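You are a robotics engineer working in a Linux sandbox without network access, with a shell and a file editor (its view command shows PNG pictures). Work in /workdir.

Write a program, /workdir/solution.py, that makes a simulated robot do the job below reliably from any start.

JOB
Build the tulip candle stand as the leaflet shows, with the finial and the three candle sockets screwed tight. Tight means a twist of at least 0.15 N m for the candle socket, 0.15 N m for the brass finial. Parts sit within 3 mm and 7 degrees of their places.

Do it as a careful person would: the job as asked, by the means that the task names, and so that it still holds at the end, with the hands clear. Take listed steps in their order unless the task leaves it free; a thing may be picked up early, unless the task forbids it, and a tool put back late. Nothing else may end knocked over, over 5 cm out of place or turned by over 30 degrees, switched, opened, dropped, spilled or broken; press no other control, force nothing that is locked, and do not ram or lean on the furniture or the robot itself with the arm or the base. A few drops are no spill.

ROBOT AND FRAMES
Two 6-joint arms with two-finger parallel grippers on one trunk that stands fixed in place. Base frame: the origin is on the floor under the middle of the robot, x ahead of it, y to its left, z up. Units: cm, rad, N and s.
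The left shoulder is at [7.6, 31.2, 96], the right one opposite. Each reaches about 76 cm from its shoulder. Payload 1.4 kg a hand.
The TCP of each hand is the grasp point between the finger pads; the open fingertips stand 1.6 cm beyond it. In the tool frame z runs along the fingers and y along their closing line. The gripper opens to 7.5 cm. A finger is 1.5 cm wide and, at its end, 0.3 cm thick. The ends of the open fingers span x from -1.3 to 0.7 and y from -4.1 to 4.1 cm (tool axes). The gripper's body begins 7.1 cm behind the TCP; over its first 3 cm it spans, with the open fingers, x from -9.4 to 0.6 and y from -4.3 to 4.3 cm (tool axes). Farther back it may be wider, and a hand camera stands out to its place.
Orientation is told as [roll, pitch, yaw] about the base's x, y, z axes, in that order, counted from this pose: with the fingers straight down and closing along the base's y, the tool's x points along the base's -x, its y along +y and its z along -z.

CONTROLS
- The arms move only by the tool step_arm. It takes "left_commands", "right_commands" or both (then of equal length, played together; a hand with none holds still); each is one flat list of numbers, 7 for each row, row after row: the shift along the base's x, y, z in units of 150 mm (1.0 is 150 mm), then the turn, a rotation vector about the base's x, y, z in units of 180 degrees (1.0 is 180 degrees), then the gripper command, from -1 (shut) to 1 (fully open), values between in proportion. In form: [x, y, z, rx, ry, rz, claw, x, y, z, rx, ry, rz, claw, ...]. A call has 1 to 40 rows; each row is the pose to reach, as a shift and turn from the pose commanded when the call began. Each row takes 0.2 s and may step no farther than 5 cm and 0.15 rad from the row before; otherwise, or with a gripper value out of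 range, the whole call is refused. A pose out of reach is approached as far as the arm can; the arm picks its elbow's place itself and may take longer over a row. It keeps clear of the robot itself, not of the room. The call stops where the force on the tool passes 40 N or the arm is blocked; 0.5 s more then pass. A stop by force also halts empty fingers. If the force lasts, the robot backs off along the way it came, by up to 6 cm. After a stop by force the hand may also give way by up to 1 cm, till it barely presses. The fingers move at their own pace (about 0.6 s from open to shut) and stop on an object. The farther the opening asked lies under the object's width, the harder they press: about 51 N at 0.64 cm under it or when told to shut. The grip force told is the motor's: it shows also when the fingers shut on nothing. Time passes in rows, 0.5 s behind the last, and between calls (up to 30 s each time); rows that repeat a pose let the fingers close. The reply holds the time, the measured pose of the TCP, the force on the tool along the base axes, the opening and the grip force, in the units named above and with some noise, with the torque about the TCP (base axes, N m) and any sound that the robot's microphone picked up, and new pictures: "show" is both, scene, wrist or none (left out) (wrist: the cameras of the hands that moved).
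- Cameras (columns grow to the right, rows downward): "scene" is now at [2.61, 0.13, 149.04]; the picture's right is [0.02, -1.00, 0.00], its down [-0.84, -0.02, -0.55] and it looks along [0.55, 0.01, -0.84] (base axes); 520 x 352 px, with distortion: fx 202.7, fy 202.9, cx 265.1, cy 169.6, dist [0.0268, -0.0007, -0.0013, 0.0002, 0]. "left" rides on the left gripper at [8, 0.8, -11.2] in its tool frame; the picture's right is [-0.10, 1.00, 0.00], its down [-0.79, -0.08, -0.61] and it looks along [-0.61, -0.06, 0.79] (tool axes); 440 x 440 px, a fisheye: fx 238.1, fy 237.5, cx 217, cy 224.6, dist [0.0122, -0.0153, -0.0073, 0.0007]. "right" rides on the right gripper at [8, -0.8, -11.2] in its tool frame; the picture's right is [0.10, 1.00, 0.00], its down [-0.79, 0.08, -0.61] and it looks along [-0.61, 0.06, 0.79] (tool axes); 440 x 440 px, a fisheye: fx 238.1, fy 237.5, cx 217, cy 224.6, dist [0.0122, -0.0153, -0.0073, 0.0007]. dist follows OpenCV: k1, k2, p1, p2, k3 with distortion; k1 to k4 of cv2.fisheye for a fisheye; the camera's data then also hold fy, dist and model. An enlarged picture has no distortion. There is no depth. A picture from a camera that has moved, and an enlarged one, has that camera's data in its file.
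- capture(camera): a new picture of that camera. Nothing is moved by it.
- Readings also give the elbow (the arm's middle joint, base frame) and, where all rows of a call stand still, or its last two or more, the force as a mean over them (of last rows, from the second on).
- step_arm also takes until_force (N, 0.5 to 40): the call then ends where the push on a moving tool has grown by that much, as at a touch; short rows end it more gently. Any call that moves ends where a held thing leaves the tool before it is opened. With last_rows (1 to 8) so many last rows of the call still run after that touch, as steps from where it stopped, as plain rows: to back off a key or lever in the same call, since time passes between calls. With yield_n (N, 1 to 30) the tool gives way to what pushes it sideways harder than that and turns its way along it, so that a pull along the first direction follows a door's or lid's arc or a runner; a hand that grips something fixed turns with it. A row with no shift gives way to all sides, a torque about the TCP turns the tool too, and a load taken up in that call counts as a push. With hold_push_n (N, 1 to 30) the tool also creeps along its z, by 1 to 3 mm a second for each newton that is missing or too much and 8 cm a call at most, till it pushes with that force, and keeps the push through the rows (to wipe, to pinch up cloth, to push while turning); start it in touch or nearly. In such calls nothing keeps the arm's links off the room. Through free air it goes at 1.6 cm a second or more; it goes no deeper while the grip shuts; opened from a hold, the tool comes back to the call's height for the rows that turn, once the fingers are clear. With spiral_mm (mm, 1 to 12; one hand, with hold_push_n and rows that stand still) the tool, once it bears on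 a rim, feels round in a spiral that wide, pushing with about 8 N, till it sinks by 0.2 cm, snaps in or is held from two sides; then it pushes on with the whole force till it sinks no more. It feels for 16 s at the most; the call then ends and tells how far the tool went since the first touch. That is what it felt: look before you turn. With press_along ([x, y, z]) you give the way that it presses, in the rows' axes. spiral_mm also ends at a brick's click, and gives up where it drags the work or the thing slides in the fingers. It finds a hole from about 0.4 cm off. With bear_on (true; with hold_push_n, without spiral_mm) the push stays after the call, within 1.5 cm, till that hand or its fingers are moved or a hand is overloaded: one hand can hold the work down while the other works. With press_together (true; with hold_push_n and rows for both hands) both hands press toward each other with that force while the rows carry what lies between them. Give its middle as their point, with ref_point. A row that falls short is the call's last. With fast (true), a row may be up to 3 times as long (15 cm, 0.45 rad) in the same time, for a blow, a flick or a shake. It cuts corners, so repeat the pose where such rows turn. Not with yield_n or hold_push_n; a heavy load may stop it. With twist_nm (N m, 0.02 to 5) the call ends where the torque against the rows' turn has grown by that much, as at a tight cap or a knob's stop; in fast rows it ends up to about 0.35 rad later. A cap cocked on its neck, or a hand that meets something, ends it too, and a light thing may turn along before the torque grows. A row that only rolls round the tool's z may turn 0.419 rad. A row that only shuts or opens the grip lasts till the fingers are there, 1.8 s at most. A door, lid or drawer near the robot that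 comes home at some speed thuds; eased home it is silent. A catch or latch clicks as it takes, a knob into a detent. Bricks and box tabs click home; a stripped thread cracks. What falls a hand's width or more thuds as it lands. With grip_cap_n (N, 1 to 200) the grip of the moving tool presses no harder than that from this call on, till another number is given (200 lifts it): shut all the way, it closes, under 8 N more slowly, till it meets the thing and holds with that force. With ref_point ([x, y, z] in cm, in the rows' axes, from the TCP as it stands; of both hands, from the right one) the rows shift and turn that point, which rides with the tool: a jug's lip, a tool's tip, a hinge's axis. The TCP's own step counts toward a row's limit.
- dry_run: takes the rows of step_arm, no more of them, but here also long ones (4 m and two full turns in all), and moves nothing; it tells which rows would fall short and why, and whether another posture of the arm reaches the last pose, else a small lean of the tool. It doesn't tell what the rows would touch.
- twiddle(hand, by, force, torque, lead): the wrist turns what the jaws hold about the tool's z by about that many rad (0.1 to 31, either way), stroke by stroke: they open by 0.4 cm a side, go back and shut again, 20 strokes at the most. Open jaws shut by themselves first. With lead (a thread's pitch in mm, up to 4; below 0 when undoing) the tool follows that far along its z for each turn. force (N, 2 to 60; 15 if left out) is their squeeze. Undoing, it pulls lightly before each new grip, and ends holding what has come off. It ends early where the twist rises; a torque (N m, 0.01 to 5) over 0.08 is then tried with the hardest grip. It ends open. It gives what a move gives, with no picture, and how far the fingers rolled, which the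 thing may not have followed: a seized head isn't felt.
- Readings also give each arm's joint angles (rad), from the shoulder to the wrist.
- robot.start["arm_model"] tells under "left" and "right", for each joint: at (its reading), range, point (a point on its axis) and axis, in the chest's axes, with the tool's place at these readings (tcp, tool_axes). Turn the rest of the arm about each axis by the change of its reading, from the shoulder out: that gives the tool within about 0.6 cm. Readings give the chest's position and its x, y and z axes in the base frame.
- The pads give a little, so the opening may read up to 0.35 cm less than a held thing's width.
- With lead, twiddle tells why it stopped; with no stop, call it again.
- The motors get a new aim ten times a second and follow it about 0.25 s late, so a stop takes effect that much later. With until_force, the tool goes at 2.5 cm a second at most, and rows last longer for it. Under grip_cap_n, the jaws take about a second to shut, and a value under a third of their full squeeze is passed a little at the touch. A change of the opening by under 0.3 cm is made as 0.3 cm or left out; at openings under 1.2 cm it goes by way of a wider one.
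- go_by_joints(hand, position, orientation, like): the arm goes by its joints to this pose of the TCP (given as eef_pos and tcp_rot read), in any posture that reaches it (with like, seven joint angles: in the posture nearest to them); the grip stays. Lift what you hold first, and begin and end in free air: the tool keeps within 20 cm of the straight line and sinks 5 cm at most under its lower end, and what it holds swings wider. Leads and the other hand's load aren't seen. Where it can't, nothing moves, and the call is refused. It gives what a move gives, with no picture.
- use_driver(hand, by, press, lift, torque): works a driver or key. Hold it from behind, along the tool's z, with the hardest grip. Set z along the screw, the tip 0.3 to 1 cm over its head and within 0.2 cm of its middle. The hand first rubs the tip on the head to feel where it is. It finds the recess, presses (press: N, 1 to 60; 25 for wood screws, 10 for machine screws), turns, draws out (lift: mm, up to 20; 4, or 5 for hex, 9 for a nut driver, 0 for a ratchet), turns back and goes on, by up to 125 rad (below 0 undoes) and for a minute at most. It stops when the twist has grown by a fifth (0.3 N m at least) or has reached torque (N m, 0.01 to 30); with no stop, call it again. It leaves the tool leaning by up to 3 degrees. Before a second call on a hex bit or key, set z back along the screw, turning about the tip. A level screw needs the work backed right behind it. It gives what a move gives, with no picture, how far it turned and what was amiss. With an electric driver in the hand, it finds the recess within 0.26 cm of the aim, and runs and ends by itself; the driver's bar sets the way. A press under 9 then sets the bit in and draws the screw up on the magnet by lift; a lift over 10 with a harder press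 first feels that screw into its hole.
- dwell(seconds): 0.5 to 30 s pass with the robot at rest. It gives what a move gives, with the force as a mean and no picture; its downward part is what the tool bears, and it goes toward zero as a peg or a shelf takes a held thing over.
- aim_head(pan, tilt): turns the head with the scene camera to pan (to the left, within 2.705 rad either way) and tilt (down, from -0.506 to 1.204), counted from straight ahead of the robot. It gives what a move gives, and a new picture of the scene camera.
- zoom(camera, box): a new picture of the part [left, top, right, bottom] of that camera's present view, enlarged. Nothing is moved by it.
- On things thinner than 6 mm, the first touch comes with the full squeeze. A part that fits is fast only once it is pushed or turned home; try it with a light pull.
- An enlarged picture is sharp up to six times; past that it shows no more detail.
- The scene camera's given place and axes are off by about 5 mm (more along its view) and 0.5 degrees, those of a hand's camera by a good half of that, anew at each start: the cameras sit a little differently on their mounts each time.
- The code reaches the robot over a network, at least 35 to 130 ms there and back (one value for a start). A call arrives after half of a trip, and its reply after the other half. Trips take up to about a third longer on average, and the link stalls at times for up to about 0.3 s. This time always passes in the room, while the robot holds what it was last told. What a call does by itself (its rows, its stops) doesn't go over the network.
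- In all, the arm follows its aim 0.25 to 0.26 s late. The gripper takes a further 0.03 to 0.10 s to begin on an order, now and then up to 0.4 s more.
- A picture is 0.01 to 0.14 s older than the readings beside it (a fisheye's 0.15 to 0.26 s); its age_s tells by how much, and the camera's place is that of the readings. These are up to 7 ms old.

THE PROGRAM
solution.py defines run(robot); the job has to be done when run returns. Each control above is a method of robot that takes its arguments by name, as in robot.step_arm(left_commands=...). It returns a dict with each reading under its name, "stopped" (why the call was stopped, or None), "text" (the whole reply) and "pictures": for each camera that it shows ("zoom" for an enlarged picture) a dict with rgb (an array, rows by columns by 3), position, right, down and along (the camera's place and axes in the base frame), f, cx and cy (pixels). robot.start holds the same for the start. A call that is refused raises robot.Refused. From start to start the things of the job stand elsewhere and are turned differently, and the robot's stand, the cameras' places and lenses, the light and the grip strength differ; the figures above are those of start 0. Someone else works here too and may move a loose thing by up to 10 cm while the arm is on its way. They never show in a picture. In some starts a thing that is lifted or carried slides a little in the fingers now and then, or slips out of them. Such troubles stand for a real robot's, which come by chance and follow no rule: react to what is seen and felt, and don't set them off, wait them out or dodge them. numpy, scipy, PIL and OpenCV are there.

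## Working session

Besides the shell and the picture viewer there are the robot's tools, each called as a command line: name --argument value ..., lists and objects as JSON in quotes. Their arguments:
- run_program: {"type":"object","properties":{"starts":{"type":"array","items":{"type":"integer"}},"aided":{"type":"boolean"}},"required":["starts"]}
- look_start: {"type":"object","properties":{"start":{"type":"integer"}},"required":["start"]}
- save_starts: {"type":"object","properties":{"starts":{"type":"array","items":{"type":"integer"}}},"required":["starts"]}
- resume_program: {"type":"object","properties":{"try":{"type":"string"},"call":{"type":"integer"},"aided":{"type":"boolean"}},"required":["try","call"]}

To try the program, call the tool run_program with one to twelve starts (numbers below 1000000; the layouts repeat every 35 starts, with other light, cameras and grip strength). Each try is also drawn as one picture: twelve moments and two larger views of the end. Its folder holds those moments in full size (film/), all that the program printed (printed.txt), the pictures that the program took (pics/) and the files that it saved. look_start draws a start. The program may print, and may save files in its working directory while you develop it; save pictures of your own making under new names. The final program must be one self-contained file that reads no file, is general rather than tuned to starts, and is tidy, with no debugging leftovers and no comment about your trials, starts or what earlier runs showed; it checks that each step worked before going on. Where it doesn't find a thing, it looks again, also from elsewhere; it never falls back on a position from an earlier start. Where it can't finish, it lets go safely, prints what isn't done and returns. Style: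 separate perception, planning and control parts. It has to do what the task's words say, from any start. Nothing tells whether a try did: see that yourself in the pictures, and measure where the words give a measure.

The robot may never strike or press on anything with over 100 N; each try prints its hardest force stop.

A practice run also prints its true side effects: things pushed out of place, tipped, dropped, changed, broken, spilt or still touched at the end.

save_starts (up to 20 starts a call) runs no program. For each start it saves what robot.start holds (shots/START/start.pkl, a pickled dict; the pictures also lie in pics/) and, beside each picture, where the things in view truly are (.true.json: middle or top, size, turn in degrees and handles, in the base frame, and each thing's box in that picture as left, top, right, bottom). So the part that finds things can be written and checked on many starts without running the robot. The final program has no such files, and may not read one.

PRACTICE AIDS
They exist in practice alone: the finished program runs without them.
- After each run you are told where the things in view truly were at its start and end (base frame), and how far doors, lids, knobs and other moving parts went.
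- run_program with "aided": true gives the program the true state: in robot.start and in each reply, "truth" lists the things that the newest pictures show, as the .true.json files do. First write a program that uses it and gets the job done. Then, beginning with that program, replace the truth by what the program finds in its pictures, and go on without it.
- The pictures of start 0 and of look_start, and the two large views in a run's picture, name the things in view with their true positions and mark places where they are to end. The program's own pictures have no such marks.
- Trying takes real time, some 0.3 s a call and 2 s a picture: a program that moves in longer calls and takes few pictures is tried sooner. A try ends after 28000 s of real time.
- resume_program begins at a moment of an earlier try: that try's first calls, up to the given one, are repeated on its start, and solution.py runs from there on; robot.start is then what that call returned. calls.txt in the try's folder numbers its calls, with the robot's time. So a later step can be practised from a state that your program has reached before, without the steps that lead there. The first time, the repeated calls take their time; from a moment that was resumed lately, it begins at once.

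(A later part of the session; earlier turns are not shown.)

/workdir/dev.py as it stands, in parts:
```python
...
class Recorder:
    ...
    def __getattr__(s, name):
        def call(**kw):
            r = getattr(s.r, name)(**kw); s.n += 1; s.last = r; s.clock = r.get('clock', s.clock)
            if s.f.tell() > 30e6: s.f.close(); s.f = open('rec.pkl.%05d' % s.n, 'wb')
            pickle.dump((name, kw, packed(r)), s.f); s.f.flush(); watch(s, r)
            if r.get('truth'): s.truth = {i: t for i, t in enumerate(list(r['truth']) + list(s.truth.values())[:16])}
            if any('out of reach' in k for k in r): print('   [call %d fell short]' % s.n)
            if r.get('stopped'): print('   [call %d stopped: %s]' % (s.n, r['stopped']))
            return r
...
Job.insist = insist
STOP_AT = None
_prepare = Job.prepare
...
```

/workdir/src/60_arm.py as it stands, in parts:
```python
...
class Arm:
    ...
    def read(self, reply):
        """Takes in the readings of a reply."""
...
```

```bash
cd /workdir; cat src/40_eyes.py
```

```text
# =====================================================================================
# Perception: looking at the parts
# =====================================================================================

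CLEAR = 0.33


class Part(Frame):
    """A part of the stand. Its parent is the table, the hand that holds it or the part that it sits on."""

    def __init__(self, kind, table):
        super().__init__(table, np.eye(4), np.zeros(6), kind.stored)
        self.kind, self.seat, self.rest, self.rivals = kind, None, np.eye(4), []

    @property
    def yaw(self):
        """The azimuth that tells how the part is turned; a round part that stands has none."""
        return azimuth_of(self.at[:3, 2]) if is_lying(self.at) else azimuth_of(self.at[:3, 0]) * (not self.kind.round)

    @property
    def middle(self):
        return apply(self.at, self.kind.middle)

    def slips(self, amounts):
        """Twists of the held part, from rows of how far it slides along the pads, swings between them and spins."""
        axes = self.local[:3, :3]
        grip = axes @ self.kind.grip_point
        turns = np.outer(amounts[:, 2], Y) + np.outer(amounts[:, 3] * (not self.kind.round), axes[:, 2])
        return np.c_[amounts[:, :2] @ (X, Z) + grip - Rotation.from_rotvec(turns).apply(grip), turns]

    def big_slips(self, count=4000):
        """Many twists by which the held part may have slipped, from small to large."""
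        random = np.random.default_rng(0)
        return self.slips(random.laplace(size=(count, 4)) * (0.25, 0.25, 5 * DEG, 6 * DEG))

    def allow_slip(self, shift, angle):
        """Lets the held part have slipped a little."""
        twists = self.slips(np.diag([shift, shift, angle, angle]))
        self.loosen(np.r_[0, 0.01, 0, np.array([0.3, 0.1, 0.3]) * DEG])
        self.estimate.cov[self.block, self.block] += twists.T @ twists

    def centre_in_hand(self):
        """Takes into account that the pads hold the gripped axis midway between them and along their faces."""
        for _ in range(2):
            local = self.local
            reach, axis = local[:3, :3] @ self.kind.grip_point, local[:3, 2]
            rows = np.zeros((2, len(self.estimate.mean)))
            rows[0, self.block] = lever(reach)[1] / 0.025
            rows[1, self.block] = np.r_[0, 0, 0, np.cross(axis, Y)] / (0.7 * DEG)
            self.estimate.correct(np.array([(local[1, 3] + reach[1]) / 0.025, axis[1] / (0.7 * DEG)]), rows)


class Seat:
    """Where a kind of part belongs on another part, and how far above that it begins to enter."""

    def __init__(self, kind, parent, local, entry):
        self.kind, self.parent, self.local, self.entry = kind, parent, local, entry
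        self.part, self.done = None, False

    @property
    def at(self):
        return self.parent.at @ self.local

    def miss(self, part):
        """The twist by which a part is off this seat, in the seat's axes; a round part has no turn to be off by."""
        relative = inv(self.at) @ part.at
        turn = turn_between(Z, relative[:3, 2]) if part.kind.round else relative[:3, :3]
        return np.r_[relative[:3, 3], rotvec(turn)]

    def holds(self, part, rise=0.0):
        """Whether a part is seen to sit here, at most a rise too high."""
        miss = self.miss(part)
        return np.hypot(*miss[:2]) < 0.32 and miss[2] < rise + 0.28 and np.linalg.norm(miss[3:]) < 6 * DEG

    def fill(self, part):
        if part is not None:
            part.seat = self
        elif self.part is not None:
            self.part.seat, self.done = None, False
        self.part = part


class Eyes:
    """The cameras, and what has been seen with them."""

    def __init__(self, link, estimate, arms):
        self.link, self.estimate, self.arms = link, estimate, arms
        self.table = Frame(Anchor(estimate), upright((0, 0, 74.0)), spread(0, 0.02, 0.4, 0))
        self.lens = link.robot.start['pictures']['scene']
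        self.camera = Frame(Anchor(estimate, camera_pose(self.lens)), np.eye(4), spread(0.6, 0.7, 0.9))
        self.parts, self.holders, self.doubts, self.background = [], [], [], []
        self.lost = [Part(kind, self.table) for kinds in LOOK_ALIKES for kind in kinds for _ in range(kind.count)]
        self.foot, self.overview, self.layout = self.lost[0], None, None

    @property
    def level(self):
        return self.table.at[2, 3]

    @property
    def stand(self):
        """The foot and what is mounted on it."""
        return [part for part in self.parts if part is self.foot or part.seat]

    @property
    def loose(self):
        return [part for part in self.parts if part.parent is self.table and part is not self.foot]

    def near(self, point, radius):
        """The parts at rest that reach into a ball."""
        return [part for part in self.parts
                if part.parent not in self.arms and np.linalg.norm(part.middle - point) < radius + part.kind.size]

    def picture(self, arm, data):
        if arm:
            arm.update(camera_pose(data) @ inv(arm.camera.nominal), arm.joints)
        else:
            self.camera.parent.at = camera_pose(data)
        return Picture(data, (arm or self).camera)

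    def whole(self, arm):
        """A picture by an arm's camera or, with None, by the head's."""
        name = arm.side if arm else 'scene'
        return self.picture(arm, self.link.call('capture', camera=name)['pictures'][name])

    def zoom(self, arm, centre, radius):
        """An enlarged picture round a point."""
        owner = arm or self
        whole = Lens(owner.lens, owner.camera)
        pixel = whole.project(centre)[0]
        half = max(radius * whole.focal[0] / np.linalg.norm(centre - owner.camera.at[:3, 3]), whole.size[1] / 12)
        half = np.minimum(half * whole.size / whole.size[1], whole.size / 2)
        pixel = np.clip(pixel, half, whole.size - half)
        box = [int(round(v)) for v in (*(pixel - half), *(pixel + half))]
        return self.picture(arm, self.link.call('zoom', camera=arm.side if arm else 'scene', box=box)['pictures']['zoom'])

    def fit(self, pictures, bodies):
        """Fits bodies to pictures: first all that is at rest as a whole, then the hands, their loads and the rest one by one."""
        riding = [body for body in bodies if body in self.arms or body.parent in self.arms]
        resting = [body for body in bodies if body not in riding]
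        groups = [resting] + [[body] for body in riding + resting * (len(resting) > 1)]
        return Fit(self.estimate, pictures, bodies, [*self.arms, *self.parts]).run(groups)

    def look(self, arms, centre, radius):
        """Takes a picture round a point with the arm at work, and one with an arm that watches, and fits what is there.

        Where the watcher's picture does not fit, its pose is sought more widely; if that fails too it is left out.
        """
        bodies = [arms[0], *filter(None, [arms[0].held]), *self.near(centre, radius)]
        pictures = [self.zoom(arm, centre, radius) for arm in arms]
        for doubt in (0, 0.5) * (len(arms) - 1):
            arms[1].loosen(doubt)
            fit = self.fit(pictures, bodies)
            if fit.support(bodies[1:], pictures[1:]) > CLEAR:
                return fit
            fit.undo()
        return self.fit(pictures[:1], bodies)

    def turn_head(self, pan, tilt):
        self.overview = self.picture(None, self.link.call('aim_head', pan=pan, tilt=tilt)['pictures']['scene'])
        self.background = []

    def map_trays(self):
        """Maps the trays, and tells whether both are in view."""
        outlines = Layout.outlines(self.overview, self.level)
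        if len(outlines) == 2:
            self.layout = Layout(outlines)
        return len(outlines) == 2

    def table_pictures(self):
        """The head's pictures of the middle of the table and of the trays."""
        return [self.zoom(None, np.r_[place, self.level + 3], 20) for place in self.layout.places]

    def remember(self):
        """Notes how the table looks while all is in order, so that a part that falls later shows as a change."""
        if not self.lost and all(lean_of(part.at) < 6 * DEG for part in self.loose):
            self.background = self.table_pictures()

    def lose(self, part):
        """Gives up what is known of a part's place."""
        if part.seat:
            part.seat.fill(None)
        self.parts.remove(part)
        self.lost.append(part)

    def doubt(self, part):
        """Notes that a part was not seen where and as it had seemed to be."""
        self.doubts.append((part.kind, part.at))

    def doubted(self, thing):
        """How often that has happened where a part or a match is."""
        return sum(kind is thing.kind and is_lying(at) == is_lying(thing.at) and np.linalg.norm((at - thing.at)[:2, 3]) < 1.5
                   for kind, at in self.doubts)

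    def trust(self, match):
        return match.score * 0.6 ** self.doubted(match)

    def adopt(self, part, match):
        """Takes a lost part to rest on the table or a tray, where the line of sight to a match comes down."""
        at, camera = match.at, match.camera
        if part is self.foot:
            at = at @ upright((0, 0, 0), THIRD * round(wrap(part.yaw - azimuth_of(at[:3, 0])) / THIRD))
        sight = at[:3, 3] - camera.at[:3, 3]
        keep = np.diag([1.0, 1, 0, 0, 0, 1])
        keep[:2, 2] = -sight[:2] / sight[2]
        part.put(camera, inv(camera.at) @ at, np.zeros(6))
        part.attach(self.table, match.spread(), keep)
        part.nominal[2, 3] = self.layout.ground(at[:3, 3]) + match.rest[2, 3]
        part.rest, part.shape = match.rest, match.shape
        self.lost.remove(part)
        self.parts.append(part)

    def find(self, views, kinds):
        """Gives the lost parts of some look-alike kinds those free places that, all in all, match them best.

        Each view is a picture, and a mask of where in it a part may have fallen.
        """
        lost, matches, places = [part for part in self.lost if part.kind in kinds], [], []
        for kind, (picture, stirred) in product(dict.fromkeys(part.kind for part in lost), views):
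            free, ground = uncovered(picture, self.parts), (self.layout, self.level)
            matches += search(picture, free, kind, kind.rests, kind.stored, *ground)
            matches += search(picture, free * stirred, kind, kind.rests + kind.falls, kind.shape, *ground, 0.15)
        for match in sorted(matches, key=self.trust, reverse=True):
            if all(gap_between(match, other) > (-0.3 if other.kind in kinds else -2.5) for other in self.loose):
                place = next((place for place in places if gap_between(match, place[0]) < -0.3), None)
                (places if place is None else place).append([match] if place is None else match)
        options = [[[match for match in place if match.kind is part.kind] for place in places] for part in lost]
        scores = np.array([[self.trust(rivals[0]) if rivals else 0 for rivals in row] for row in options])
        for i, j in zip(*linear_sum_assignment(scores.reshape(len(lost), len(places)), maximize=True)):
            if rivals := options[i][j]:
                self.adopt(lost[i], rivals[0])
                standing = [match for match in rivals if not is_lying(match.at)]
                lost[i].rivals = distinct(standing[:1] + rivals, 7) if self.background else []

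    def search_all(self, views):
        """Searches views by one camera for the lost parts, and keeps those whose edges bear them out."""
        known = list(self.parts)
        for kinds in LOOK_ALIKES:
            self.find(views, kinds)
        found = [part for part in self.parts if part not in known]
        fit = self.fit([picture for picture, _ in views], found)
        for part in found:
            if fit.support([part]) < (0.2 if part.rivals else CLEAR):
                self.doubt(part)
                self.lose(part)

    def search_with(self, arm):
        """Searches all that an arm's camera sees."""
        picture = self.whole(arm)
        tint = sum(picture.tints[name] for name in {part.kind.tint for part in self.lost})
        self.search_all([(picture, cv2.blur(tint, (5, 5)) > cv2.blur(tint, (41, 41)) + 0.15)])

    def examine(self, part, pictures):
        """Settles in which of the ways that it seemed to a part rests, flat or propped up, from close pictures."""
        before, trials = self.estimate.save(), []
        for match, propped in product(part.rivals, (False, True)):
            self.estimate.restore(before)
            part.put(self.table, inv(self.table.at) @ match.at, match.spread(propped))
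            part.shape = match.shape
            support = self.fit(pictures, [part]).support([part])
            trials.append((support - 0.05 * propped, match, part.nominal, self.estimate.save()))
        support, match, part.nominal, state = max(trials, key=lambda trial: trial[0])
        self.estimate.restore(state if support > CLEAR else before)
        part.rest, part.shape, part.rivals = match.rest, match.shape, []
        if support <= CLEAR:
            self.doubt(part)
            self.lose(part)

    def survey(self):
        """Finds the stand and all loose parts with the head's camera.

        A part is kept if it is seen where it was: the more reason there is to think that it has moved, the more clearly.
        """
        pictures = self.table_pictures()
        changes = [picture.changes(earlier) for picture, earlier in zip(pictures, self.background or pictures)]
        if self.foot in self.parts:
            self.foot.loosen(spread(4, 0, 0, 3))
            fit = self.fit(pictures[:1], self.stand)
            if fit.support(self.stand) < CLEAR:
                fit.undo()
                self.lose(self.foot)
        fit = self.fit(pictures, self.loose)
        for part in self.loose:
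            shown = np.array([1 - uncovered(picture, [part]) for picture in pictures])
            reasons = self.doubted(part) + int(np.sum(shown * changes) > 0.2 * np.sum(shown))
            if reasons > 1 or fit.support([part]) < (0.15, 0.45)[reasons]:
                self.lose(part)
        self.search_all([(picture, cv2.dilate(change, np.ones((9, 9), np.uint8))) for picture, change in zip(pictures, changes)])
        self.background = self.background or pictures

    def check_round(self, arm, point):
        """Makes sure, with an arm's camera, that the loose parts round a point are still where they were."""
        picture = self.whole(arm)
        parts = [part for part in self.near(point, 14) if part in self.loose]
        fit = self.fit([picture], [arm, *parts])
        sightings = [fit.sighting(picture, part) for part in parts if not self.doubted(part)]
        gone = [s.body for s in sightings if len(s) > 0.3 * s.wanted and s.support() < 0.24]
        for part in gone:
            self.doubt(part)
        if gone:
            fit.undo()
            raise Trouble('the %s is not where it was' % gone[0].kind)

    def missing(self):
        """The glasses of the stand that the head's camera does not see on it."""
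        self.foot.loosen(spread(0.5, 0, 0, 1))
        fit = self.fit([self.zoom(None, self.foot.at[:3, 3] + 16 * Z, 15)], self.stand)
        return [part for part in self.stand if part.kind is GLASS and fit.support([part]) < 0.2]
```

```bash
cd /workdir; cat src/50_plan.py
```

```text
# =====================================================================================
# Planning: grasps, viewpoints and ways through free air
# =====================================================================================

AZIMUTHS = np.arange(-180, 180, 10) * DEG
TILTS = np.array([30, 35, 25, 40, 20, 45, 15, 10]) * DEG
LOOSE_TOP = TRAY_FLOOR + GLASS.height

# Balls (along the link, across it, radius) that stand for the upper arm, the forearm and the wrist.
LINK_BALLS = ([(along, 0, 4.7) for along in np.linspace(4, 26, 6)],
              [(4, -4.5, 5.8), (10, -3, 4.2), (15, -3, 4.4), (20, -2, 4.3), (25, -0.3, 5.3)],
              [(2.8, 0.6, 4.4), (9.9, -2.7, 3.6), (5.9, 3.2, 3.6)])
# How far forward, sideways and up the plate that carries the arms and the head's post reach.
TRUNK = np.array([(16.0, 42.5, 86.2), (1.0, 4.0, 150.0)])


def grasp(kind, at, azimuth, tilt):
    """The tool's pose that grips a part at a pose; azimuth and tilt are counted as if the part were set upright."""
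    axes = turn_between(Z, at[:3, 2]) @ pointing(azimuth, tilt)
    ahead = np.cross(axes[:, 1], at[:3, 2])
    tip = apply(at, (kind.grip_at, 0, kind.tip_height + 1.1 * max(0.0, -math.sin(tilt))))
    return pose(tip - (0.56 * math.cos(tilt) - 0.4 * math.sin(tilt)) * ahead - axes @ FINGER_TIP, axes)


def holds(at, to_mount):
    """The tilts, the best first, and for each the azimuths, with which a part may be gripped to mount or else to move it."""
    if not is_lying(at):
        return [(tilt, AZIMUTHS) for tilt in TILTS]
    along = azimuth_of(at[:3, 2])
    if to_mount:
        return [(tilt * DEG, [along]) for tilt in (72, 80, 65, 90)]
    return [((lean + 90 * side) * DEG, [along + math.pi * (side < 0)]) for lean in (10, 0, 20, 30, -15) for side in (1, -1)]


def holding_at(part, seat, height, azimuth):
    """The tool's pose that holds its part a height above a seat."""
    there = seat.at @ pose(height * Z)
    if part.kind.round:
        there = there @ upright((0, 0, 0), azimuth - attitude(there @ inv(part.local))[0])
    return there @ inv(part.local)


@lru_cache(maxsize=64)
def hand_balls(opening):
    """Balls (x, y, z, radius) in the tool's axes that stand for the fingers, the gripper and the camera."""
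    balls = []
    for side in (1, -1):
        sections = (FINGER_SECTIONS + (0, opening / 2, 0)) * (1, side, 1)
        for near, far in zip(sections[:-1], sections[1:]):
            for share in (0, 0.33, 0.67):
                corners = near + share * (far - near)
                balls += [(*point, 0.05) for point in (*corners, (corners[0] + corners[1]) / 2, (corners[2] + corners[3]) / 2)]
    balls += [(x, y, -9, 2.2) for x in (-7.6, -4.4, -1.2) for y in (-4, 0, 4)]
    balls += [(-4.4, 0, z, 3.4) for z in (-13, -17)]
    balls += [(8.5, 0, -12, 2.3), (5, 0, -12.5, 1.3), (2, 0, -12.5, 1.3)]
    return np.array(balls)


def part_balls(kind):
    """Balls in the part's axes that stand for its underside and flanks."""
    return np.array([(x + radius * math.cos(a), y + radius * math.sin(a), z, 0.05) for x, y, radius, low, high in kind.bulk
                     for a in np.arange(8) * math.pi / 4 for z in (low, high)])


def placed(balls, at):
    return np.c_[apply(at, balls[:, :3]), balls[:, 3]]


def apart(balls, others):
    """The gap between two sets of balls."""
    return float(np.min(cdist(balls[:, :3], others[:, :3]) - balls[:, 3:] - others[:, 3]))


def box_gaps(beyond):
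    """Distances from a box, from how far points lie beyond its faces along the last axis."""
    return np.linalg.norm(np.maximum(beyond, 0), axis=-1) + np.minimum(beyond.max(axis=-1), 0)


class Posture:
    """Balls that stand for an arm at some joint readings: as the robot reckons them, and where they truly are."""

    def __init__(self, arm, joints, opening):
        tool, slope, points = arm.chain.forward(joints)
        links = []
        for start, end, balls in zip(points[1:], points[2:], map(np.array, LINK_BALLS)):
            along = unit(end - start)
            links.append(np.c_[start + balls[:, :2] @ (along, np.cross(slope[3:, 1], along)), balls[:, 2]])
        self.hand = placed(hand_balls(round(opening, 1)), tool)
        self.inner = np.vstack([[(*(arm.chain.base + height * Z), 5.2) for height in (-3, 1, 5)], links[0]])
        self.outer = np.vstack([*links[1:], self.hand])
        self.whole = np.vstack([self.inner, self.outer])
        self.at = arm.tool_at(joints)
        self.balls = placed(self.outer, self.at @ inv(tool))

    def freedom(self, others):
        """How far the arm is from where the robot would halt it: at its trunk, at itself or at postures of the other arm."""
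        points = np.c_[self.outer[:, 0], np.abs(self.outer[:, 1]), self.outer[:, 2]]
        trunk = np.min(box_gaps(points[:, None] - TRUNK) - self.outer[:, 3:])
        return min([trunk - 0.5, apart(self.hand, self.inner) - 0.5] + [apart(self.whole, o.whole) - 1.3 for o in others])


class Obstacles:
    """Things as upright cylinders, a floor, and the trays' rims, which are known too roughly to rule a fingertip out."""

    def __init__(self, cylinders, layout, level, floor):
        self.cylinders = np.vstack(cylinders + [(0, 0, -1e3, 0, 0)])
        self.layout, self.level, self.floor = layout, level, floor

    def clearance(self, balls):
        beyond = np.stack([cdist(balls[:, :2], self.cylinders[:, :2]), np.abs(balls[:, 2:3] - self.cylinders[:, 2])], axis=2)
        things = box_gaps(beyond - self.cylinders[:, 3:]).min(axis=1)
        inward, height = self.layout.lookup(self.layout.on_tray, balls), balls[:, 2] - self.level
        rims = np.maximum(box_gaps(np.c_[np.abs(inward - 0.4) - 0.6, height - RIM_TOP]), 0.3)
        return float(np.min(np.min([things, rims, height - self.floor], axis=0) - balls[:, 3]))


class Planner:
    """Chooses poses and ways from what the eyes know; it shuns tool poses in which there has been trouble."""

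    def __init__(self, eyes, arms):
        self.eyes, self.arms, self.setbacks = eyes, arms, []
        self.resting = {arm: Posture(arm, arm.chain.inverse(self.rest_pose(arm)), FULL_OPENING) for arm in arms}

    def other(self, arm):
        return self.arms[1] if arm is self.arms[0] else self.arms[0]

    def obstacles(self, without=(), floor=-np.inf):
        """All that is on the table but the parts named."""
        eyes = self.eyes
        cylinders = [part.kind.cylinders(part.at) for part in eyes.parts if part not in without]
        cylinders += [(*(holder + 0.9 * Z), 1.45, 0.9) for holder in eyes.holders]
        return Obstacles(cylinders, eyes.layout, eyes.level, floor)

    def around(self, seat, part):
        """What a hand that holds a part on a seat may run into; what lies right under the part is always cleared."""
        under = [other for other in self.eyes.stand if other.seat and np.linalg.norm((other.seat.at - seat.at)[:2, 3]) < 0.5]
        return self.obstacles([part, *under])

    @staticmethod
    def rest_pose(arm):
        return pose((22, 42 * arm.sign, 99), pointing(0.3 * arm.sign, 25 * DEG))

    @staticmethod
    def posture(arm, joints=None):
        return Posture(arm, arm.joints if joints is None else joints, max(arm.opening, arm.width))

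    def viewpoint(self, arm, point, turn=0.0, tilt=15 * DEG, back=11.0):
        """A pose, above all the parts, from which an arm's camera overlooks a point."""
        azimuth, room = self.bearing(arm, point) + turn, self.obstacles()
        for extra in sorted(range(-10, 25, 2), key=abs):
            at = pose(np.r_[point[:2], self.summit() + 5.5] - (back + extra) * heading(azimuth), pointing(azimuth, tilt))
            if self.ease(arm, [at], FULL_OPENING, room) > 0.25:
                return at
        raise NoWay('the %s arm has no viewpoint' % arm.side)

    def summit(self):
        """How high the stand reaches."""
        return max([self.eyes.level + STUD_TOP] + [part.at[2, 3] + part.kind.height for part in self.eyes.stand])

    def overhead(self, arm, tool, lift):
        """The tool's pose lifted till it would clear any loose part or, where that is too much, at least by a lift."""
        room, clear = self.obstacles(), self.eyes.level + LOOSE_TOP + 2.5 - tool[2, 3]
        heights = (height for height in np.arange(clear, lift, -1.5)
                   if self.ease(arm, [shifted(tool, height * Z)], FULL_OPENING, room) > 0.05)
        return shifted(tool, next(heights, lift) * Z)

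    def hover(self, seat):
        """The height above a seat at which a part is clear of the stand, wherever that may have been pushed."""
        return max(seat.entry + 1.8, self.summit() + 0.8 - seat.at[2, 3])

    def way_up(self, arm, height):
        """A track that lifts the tool by a height; where that is out of reach, it also draws back and tilts."""
        start, others = arm.at, [self.posture(self.other(arm))]
        back, least = -heading(attitude(start)[0]), min(0.0, self.posture(arm).freedom(others))
        for lift, slant in product((height, 0.7 * height, 0.4 * height), (0, 0.3, -0.2, 0.6, 1.0)):
            with suppress(NoWay):
                goal = nudged(start, np.r_[lift * (Z + slant * back), -0.25 * slant * start[:3, 1]])
                track = arm.track(line(start, goal, 0.8))
                if self.posture(arm, track[-1]).freedom(others) >= least:
                    return track
        return [arm.joints]

    def route(self, arm, goal):
        """A track of joint readings from where the arm is up, across and down to a goal.

        If it can, it crosses higher than any loose part reaches, as one may have been moved.
        """
        start, end = arm.at, arm.solve(goal)
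        if arm.chain.room(end) < 0.03:
            raise NoWay('the %s arm does not reach' % arm.side)
        room, others = self.obstacles([arm.held], floor=1.5), [self.posture(self.other(arm))]
        load = placed(part_balls(arm.held.kind), arm.held.local) if arm.held else np.zeros((0, 4))

        def gap_at(joints, across=True):
            posture = self.posture(arm, joints)
            balls = np.vstack([posture.balls, placed(load, posture.at)])
            above = max(0.9, balls[:, 2].min() - self.eyes.level - LOOSE_TOP + 1.8) if across else np.inf
            return min(room.clearance(balls), above, 0.6 + 2 * posture.freedom(others))

        def leg(at, joints, height, back):
            """The pose and the readings at the top of the way up from an end, and how narrow that way gets."""
            via = self.raised(arm, at, height, back)
            top, there = arm.solve(via, joints), gap_at(joints, False)
            if arm.chain.room(top) < 0.05:
                return via, top, -np.inf
            gaps = [gap_at(joints + share * (top - joints), False) for share in (0.25, 0.5, 0.75)]
            return via, top, min([gap for gap in gaps if gap < min(there, 2.0) - 0.3], default=np.inf)

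        best = -np.inf, None
        for back, rise in product((0, 5, -6, 10, 15), (0, 2, 4, 6, 8, 10, 12, 15, 18, 21, 24, 27)):
            height = min(start[2, 3], goal[2, 3]) + rise
            vias, tops, gaps = zip(leg(start, arm.joints, height, back), leg(goal, end, height, back))
            if min(gaps) > best[0] + 0.2:
                gap = min(*gaps, *map(gap_at, np.linspace(*tops, 14)))
                best = (gap, vias, *tops) if gap > best[0] + 0.2 else best
            if best[0] >= 2.3:
                break
        if best[0] < 0.6:
            raise NoWay('the %s arm has no free way' % arm.side)
        _, vias, first, last = best
        track = arm.track(line(start, vias[0], 2.5)) if np.abs(difference(vias[0], start)).max() > 0.1 else []
        way = np.linalg.norm(vias[1][:3, 3] - vias[0][:3, 3])
        count = math.ceil(1.5 * max(way / 3.5, np.abs(last - first).max() / 0.12) + 0.5)
        track += [first + share * (last - first) for share in eased(count)]
        if np.abs(difference(vias[1], goal)).max() > 0.1:
            track += [arm.solve(at, last) for at in line(vias[1], goal, 2.0)]
        return track

    @staticmethod
    def raised(arm, at, height, back):
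        """The pose lifted to a height and, where that is far up, drawn back toward the arm's base."""
        lift = max(0.0, height - at[2, 3])
        return shifted(at, lift * Z - back * unit((at[:3, 3] - arm.chain.base) * (1, 1, 0)))

    @staticmethod
    def bearing(arm, point):
        return azimuth_of(point - arm.chain.base)

    def ease(self, arm, poses, opening, room):
        """How comfortable a set of tool poses is: 1 at best, under 0 when out of reach or in the way of something."""
        joints, worst, others = None, 1.0, [self.resting[self.other(arm)]]
        for at in poses:
            joints = arm.solve(at, joints)
            worst = min(worst, (arm.chain.room(joints) - 0.08) / 0.3)
            if worst < 0:
                return worst
            posture = Posture(arm, joints, opening)
            worst = min(worst, room.clearance(posture.balls) - 0.1, posture.freedom(others))
        return worst

    def way_to_watch(self, arm, point, work):
        """A track, or None, to where an idle arm's camera sees a point, across the view of the other arm at some work."""
        worker, room, options = self.other(arm), self.obstacles(floor=2.0), []
        others = [self.posture(worker), self.posture(worker, worker.solve(work, worker.joints))]
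        sight = azimuth_of(point - worker.camera.at[:3, 3])
        for turn in np.arange(-60, 61, 15) * DEG:
            azimuth = self.bearing(arm, point) + turn
            for distance, rise, tilt in ((24, 4, 45), (24, 8, 40), (28, 4, 45), (28, 10, 40), (32, 12, 40)):
                axes = pointing(azimuth, tilt * DEG)
                eye = point - distance * heading(azimuth) + rise * Z
                at = pose(eye - axes @ arm.camera.nominal[:3, 3], axes)
                joints = arm.solve(at)
                if arm.chain.room(joints) > 0.15:
                    posture = Posture(arm, joints, FULL_OPENING)
                    gap = min(room.clearance(posture.balls), 1.2 + posture.freedom(others))
                    cost = 0.08 * distance + 0.05 * rise + 0.2 * abs(turn) - 3 * abs(math.sin(azimuth - sight))
                    if gap > 2.0:
                        options.append((min(gap, 3.5) - cost - self.dread(at), at))
        for _, at in sorted(options, key=lambda option: -option[0])[:16]:
            with suppress(NoWay):
                return self.route(arm, at)
        return None

    def dread(self, tool):
        """How much a tool pose is like those in which there has been trouble."""
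        unlike = [difference(tool, other) * (0.25, 0.25, 0.08, 3, 3, 3) for other in self.setbacks]
        return 0.4 * sum(math.exp(-twist @ twist) for twist in unlike)

    def comfort(self, arm, tools, heights, opening, room, lead=0.0):
        """For each tool pose, how well an arm manages it at some heights above; it likes to point a lead past its bearing."""
        scores = []
        for tool in tools:
            turn = wrap(attitude(tool)[0] - self.bearing(arm, tool[:3, 3]))
            ease = self.ease(arm, [shifted(tool, h * Z) for h in heights], opening, room) if abs(turn) < 1.75 else -1
            scores.append(ease - 0.2 * (turn - lead) ** 2 - self.dread(tool) if ease > 0 else -np.inf)
        return np.array(scores)

    def choose_hold(self, arm, part, at, seat):
        """A score, and the tilt and the azimuth with which an arm best takes a part from a pose, to a seat if there is one."""
        kind, room, best = part.kind, self.obstacles([part], floor=TRAY_FLOOR - 0.7), (-np.inf, None, None)
        for rank, (tilt, azimuths) in enumerate(holds(at, bool(seat))):
            if best[0] > 1.95 - 0.1 * rank:
                break
            tools = [grasp(kind, at, azimuth, tilt) for azimuth in azimuths]
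            scores = self.comfort(arm, tools, (0, kind.lift), kind.opening, room) - 0.1 * rank
            if seat and np.isfinite(scores).any():
                tools = [grasp(kind, seat.at, a, tilt) for a in AZIMUTHS] if kind.round else seat.at @ inv(at) @ tools
                there = self.comfort(arm, tools, (0, max(self.hover(seat), kind.lift)), kind.opening, self.around(seat, part))
                scores += there.max() if kind.round else there
            if scores.max() > best[0]:
                best = scores.max(), tilt, azimuths[np.argmax(scores)]
        return best

    def choose_fetch(self, parts, seat=None):
        """The arm, the part, the tilt and the azimuth with which to take up one of some parts, or None; near ones go first."""
        pairs = sorted(((arm, part) for arm in self.arms for part in parts),
                       key=lambda pair: np.linalg.norm((pair[1].middle - pair[0].chain.base)[:2]))
        best = -np.inf, None
        for arm, part in pairs:
            score, tilt, azimuth = self.choose_hold(arm, part, part.at, seat)
            if score > best[0]:
                best = score, (arm, part, tilt, azimuth)
            if best[0] > 0.9:
                break
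        return best[1]

    def choose_azimuth(self, arm, seat):
        """The azimuth from which an arm best sets the part that it holds on a seat."""
        part = arm.held
        azimuths = AZIMUTHS if part.kind.round else AZIMUTHS[:1]
        scores = self.comfort(arm, [holding_at(part, seat, 0, a) for a in azimuths], (0, self.hover(seat)), part.kind.opening,
                              self.around(seat, part), 0.7 * part.kind.screws)
        if part.kind.round and not np.isfinite(scores).any():
            raise Trouble('the %s cannot be set down as it is held' % part.kind)
        return azimuths[np.argmax(scores)]

    def choose_seat(self, seats):
        """The seat to fill next: the farthest, so that no hand has to reach over what is mounted."""
        arm = min(self.arms, key=lambda arm: min([np.linalg.norm(part.middle - arm.chain.base) for part in self.eyes.loose
                                                  if part.kind is seats[0].kind], default=0))
        return max(seats, key=lambda seat: np.linalg.norm(apply(seat.at, seat.kind.grip_point) - arm.chain.base))

    def choose_spot(self, arm, seat=None):
        """A tool pose that puts the held part on a free place of a tray, from where it can be taken to a seat if one is given.

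        The part is to rest as it did before; where that is out of reach, it is let go just above the tray as it hangs.
        """
        part, layout, floor = arm.held, self.eyes.layout, self.eyes.level + TRAY_FLOOR
        room, balls = self.obstacles([part], floor=TRAY_FLOOR - 0.7), placed(part_balls(part.kind), part.local)
        others = self.obstacles([part])
        resting = (part.rest if is_lying(part.rest) else np.eye(4)) @ inv(part.local)
        resting = rot(-Z * attitude(resting)[0]) @ resting[:3, :3]
        spots = np.array([(*(tray + (x, y)), floor) for tray in layout.trays for x in range(-12, 13, 2) for y in range(-10, 11, 2)])
        options = []
        for spot in spots[layout.lookup(layout.on_tray, spots) > part.kind.size + 1.5]:
            for turn in np.array([0, 45, -45, 80, -80]) * DEG:
                for rank, axes in enumerate([resting, pointing(0, 15 * DEG)][:1 if seat else 2]):
                    axes = rot(Z * (self.bearing(arm, spot) + turn)) @ axes
                    hull = balls[:, :3] @ axes.T
                    tool = pose(spot - np.r_[hull.mean(axis=0)[:2], hull[:, 2].min()], axes)
                    cost = 0.02 * np.linalg.norm((spot - arm.chain.base)[:2]) + 0.2 * abs(turn) + 4 * rank
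                    options.append((cost - min(others.clearance(placed(balls, tool)), 3), tool))
        for _, tool in sorted(options, key=lambda option: option[0]):
            if self.ease(arm, [tool, shifted(tool, part.kind.lift * Z)], part.kind.opening, room) > 0.05 and (
                    not seat or any(self.choose_hold(hand, part, tool @ part.local, seat)[0] > 0.3 for hand in self.arms)):
                return tool
        raise Trouble('there is no good place for the %s' % part.kind)

    def site_cost(self, centres, yaws):
        """How awkward the cups are to reach when the foot stands at these places."""
        turns = yaws[:, None] + np.arange(3) * THIRD
        cups = centres[:, None] + (POCKET_RADIUS + CUP_REACH) * np.stack([np.cos(turns), np.sin(turns)], axis=2)
        cost = 0
        for arm, easy in zip(self.arms, (48, 42)):
            reach = np.linalg.norm(cups - arm.chain.base[:2], axis=2)
            cost = cost + np.maximum(reach.max(axis=1) - easy, 0) ** 2 + np.maximum(29 - reach.min(axis=1), 0) ** 2
        return cost

    def choose_tow(self, foot, room_at):
        """The arm, and the foot's poses on the way, that bring it to a better place; None if it is good enough.

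        Lifted a little by the end of a bracket, the foot swivels on its far edge and slides along that bracket.
        """
        centre, yaw = foot.at[:2, 3], azimuth_of(foot.at[:3, 0])
        now = self.site_cost(centre[None], np.array([yaw]))[0]
        margin = min(FOOT_RADIUS + 1.5, room_at(centre[None])[0] - 0.2)
        grid = np.meshgrid(yaw + np.arange(3) * THIRD, np.arange(-70, 71, 7) * DEG, np.arange(0, 24), np.arange(-49, 50, 7) * DEG)
        start, first, distance, second = (axis.ravel() for axis in grid)

        def place(index, shares):
            along = lambda angle: np.stack([np.cos(angle), np.sin(angle)], axis=-1)
            angle = start[index] + shares[0] * first[index]
            heel = centre - FOOT_HEEL * along(start[index]) + shares[1] * distance[index, None] * along(angle)
            angle = angle + shares[2] * second[index]
            return heel + FOOT_HEEL * along(angle), angle

        stages = [np.clip(t - np.arange(3), 0, 1) for t in np.linspace(0, 3, 19)]
        cost = self.site_cost(*place(slice(None), (1, 1, 1))) + 4 * (first ** 2 + second ** 2) + 0.1 * distance
        for shares in stages:
            cost[room_at(place(slice(None), shares)[0]) < margin] = np.inf
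        cost[np.cos(start) > 0.3] = np.inf
        level = foot.at[2, 3]
        room = self.obstacles([foot])
        for index in np.argsort(cost)[:400]:
            if cost[index] > 0.7 * now - 8:
                break
            poses = [upright((*xy, level), angle) for xy, angle in (place(index, shares) for shares in stages)]
            for arm in sorted(self.arms, key=lambda arm: -heading(start[index]) @ unit(arm.chain.base - foot.at[:3, 3])):
                for tilt in (35 * DEG, 45 * DEG, 55 * DEG):
                    tools = [grasp(FOOT, at, azimuth_of(at[:3, 0]) + math.pi, tilt) for at in poses]
                    if self.ease(arm, [shifted(tools[0], 4 * Z), *tools[::3], shifted(tools[-1], 4 * Z)], FOOT.opening, room) > 0.3:
                        return arm, tilt, poses
        return None

    def free_to_turn(self, arm, kind, tools, room):
        return [self.ease(arm, [tool, shifted(tool, 1.2 * Z)], kind.opening, room) > 0.1 for tool in tools]

    def first_stroke(self, arm, seat):
        """How far an arm can turn the part that it holds on a seat clockwise."""
        angles = np.arange(1, 19) * 10 * DEG
        tools = [turned_about(arm.at, seat.at[:3, 3], -angle) for angle in angles]
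        return angles[max(0, [*self.free_to_turn(arm, seat.kind, tools, self.around(seat, arm.held)), False].index(False) - 1)]

    def choose_stroke(self, arm, seat):
        """A score, the tilt, the first azimuth and the angle of the best strokes by which an arm can screw a part in."""
        kind, room, best = seat.kind, self.around(seat, seat.part), (-np.inf, None, None, None)
        turns = self.bearing(arm, seat.at[:3, 3]) + np.arange(90, -91, -10) * DEG
        for tilt in np.arange(5, 41, 5) * DEG:
            if best[0] > math.pi - tilt:
                break
            first = 0
            for last, free in enumerate(self.free_to_turn(arm, kind, [grasp(kind, seat.at, a, tilt) for a in turns], room)):
                first = first if free else last + 1
                if last > first + 2 and turns[first] - turns[last] - tilt > best[0]:
                    best = turns[first] - turns[last] - tilt, tilt, turns[first], turns[first] - turns[last]
        return best
```

```bash
cd /workdir; python - <<'E'
s=open('dev.py').read()
s=s.replace("            r = getattr(s.r, name)(**kw); s.n += 1;","            if s.n > LIMIT: raise KeyboardInterrupt('call limit')\n            r = getattr(s.r, name)(**kw); s.n += 1;")
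s=s.replace("STOP_AT = None","STOP_AT = None; LIMIT = 1700")
open('dev.py','w').write(s)
E
cat mk.sh; ./mk.sh dev.py | tail -3
```

```text
#!/bin/bash
cd /workdir; cat src/*.py "$@" > solution.py; python -m py_compile solution.py && python lint.py
unused members ['colour', 'last', 'np', 'persistent_id']
unknown attrs ['apply', 'as_euler', 'as_matrix', 'as_rotvec', 'default_rng', 'equations', 'from_euler', 'from_matrix', 'from_rotvec', 'fromarray', 'laplace']
long lines 23
```

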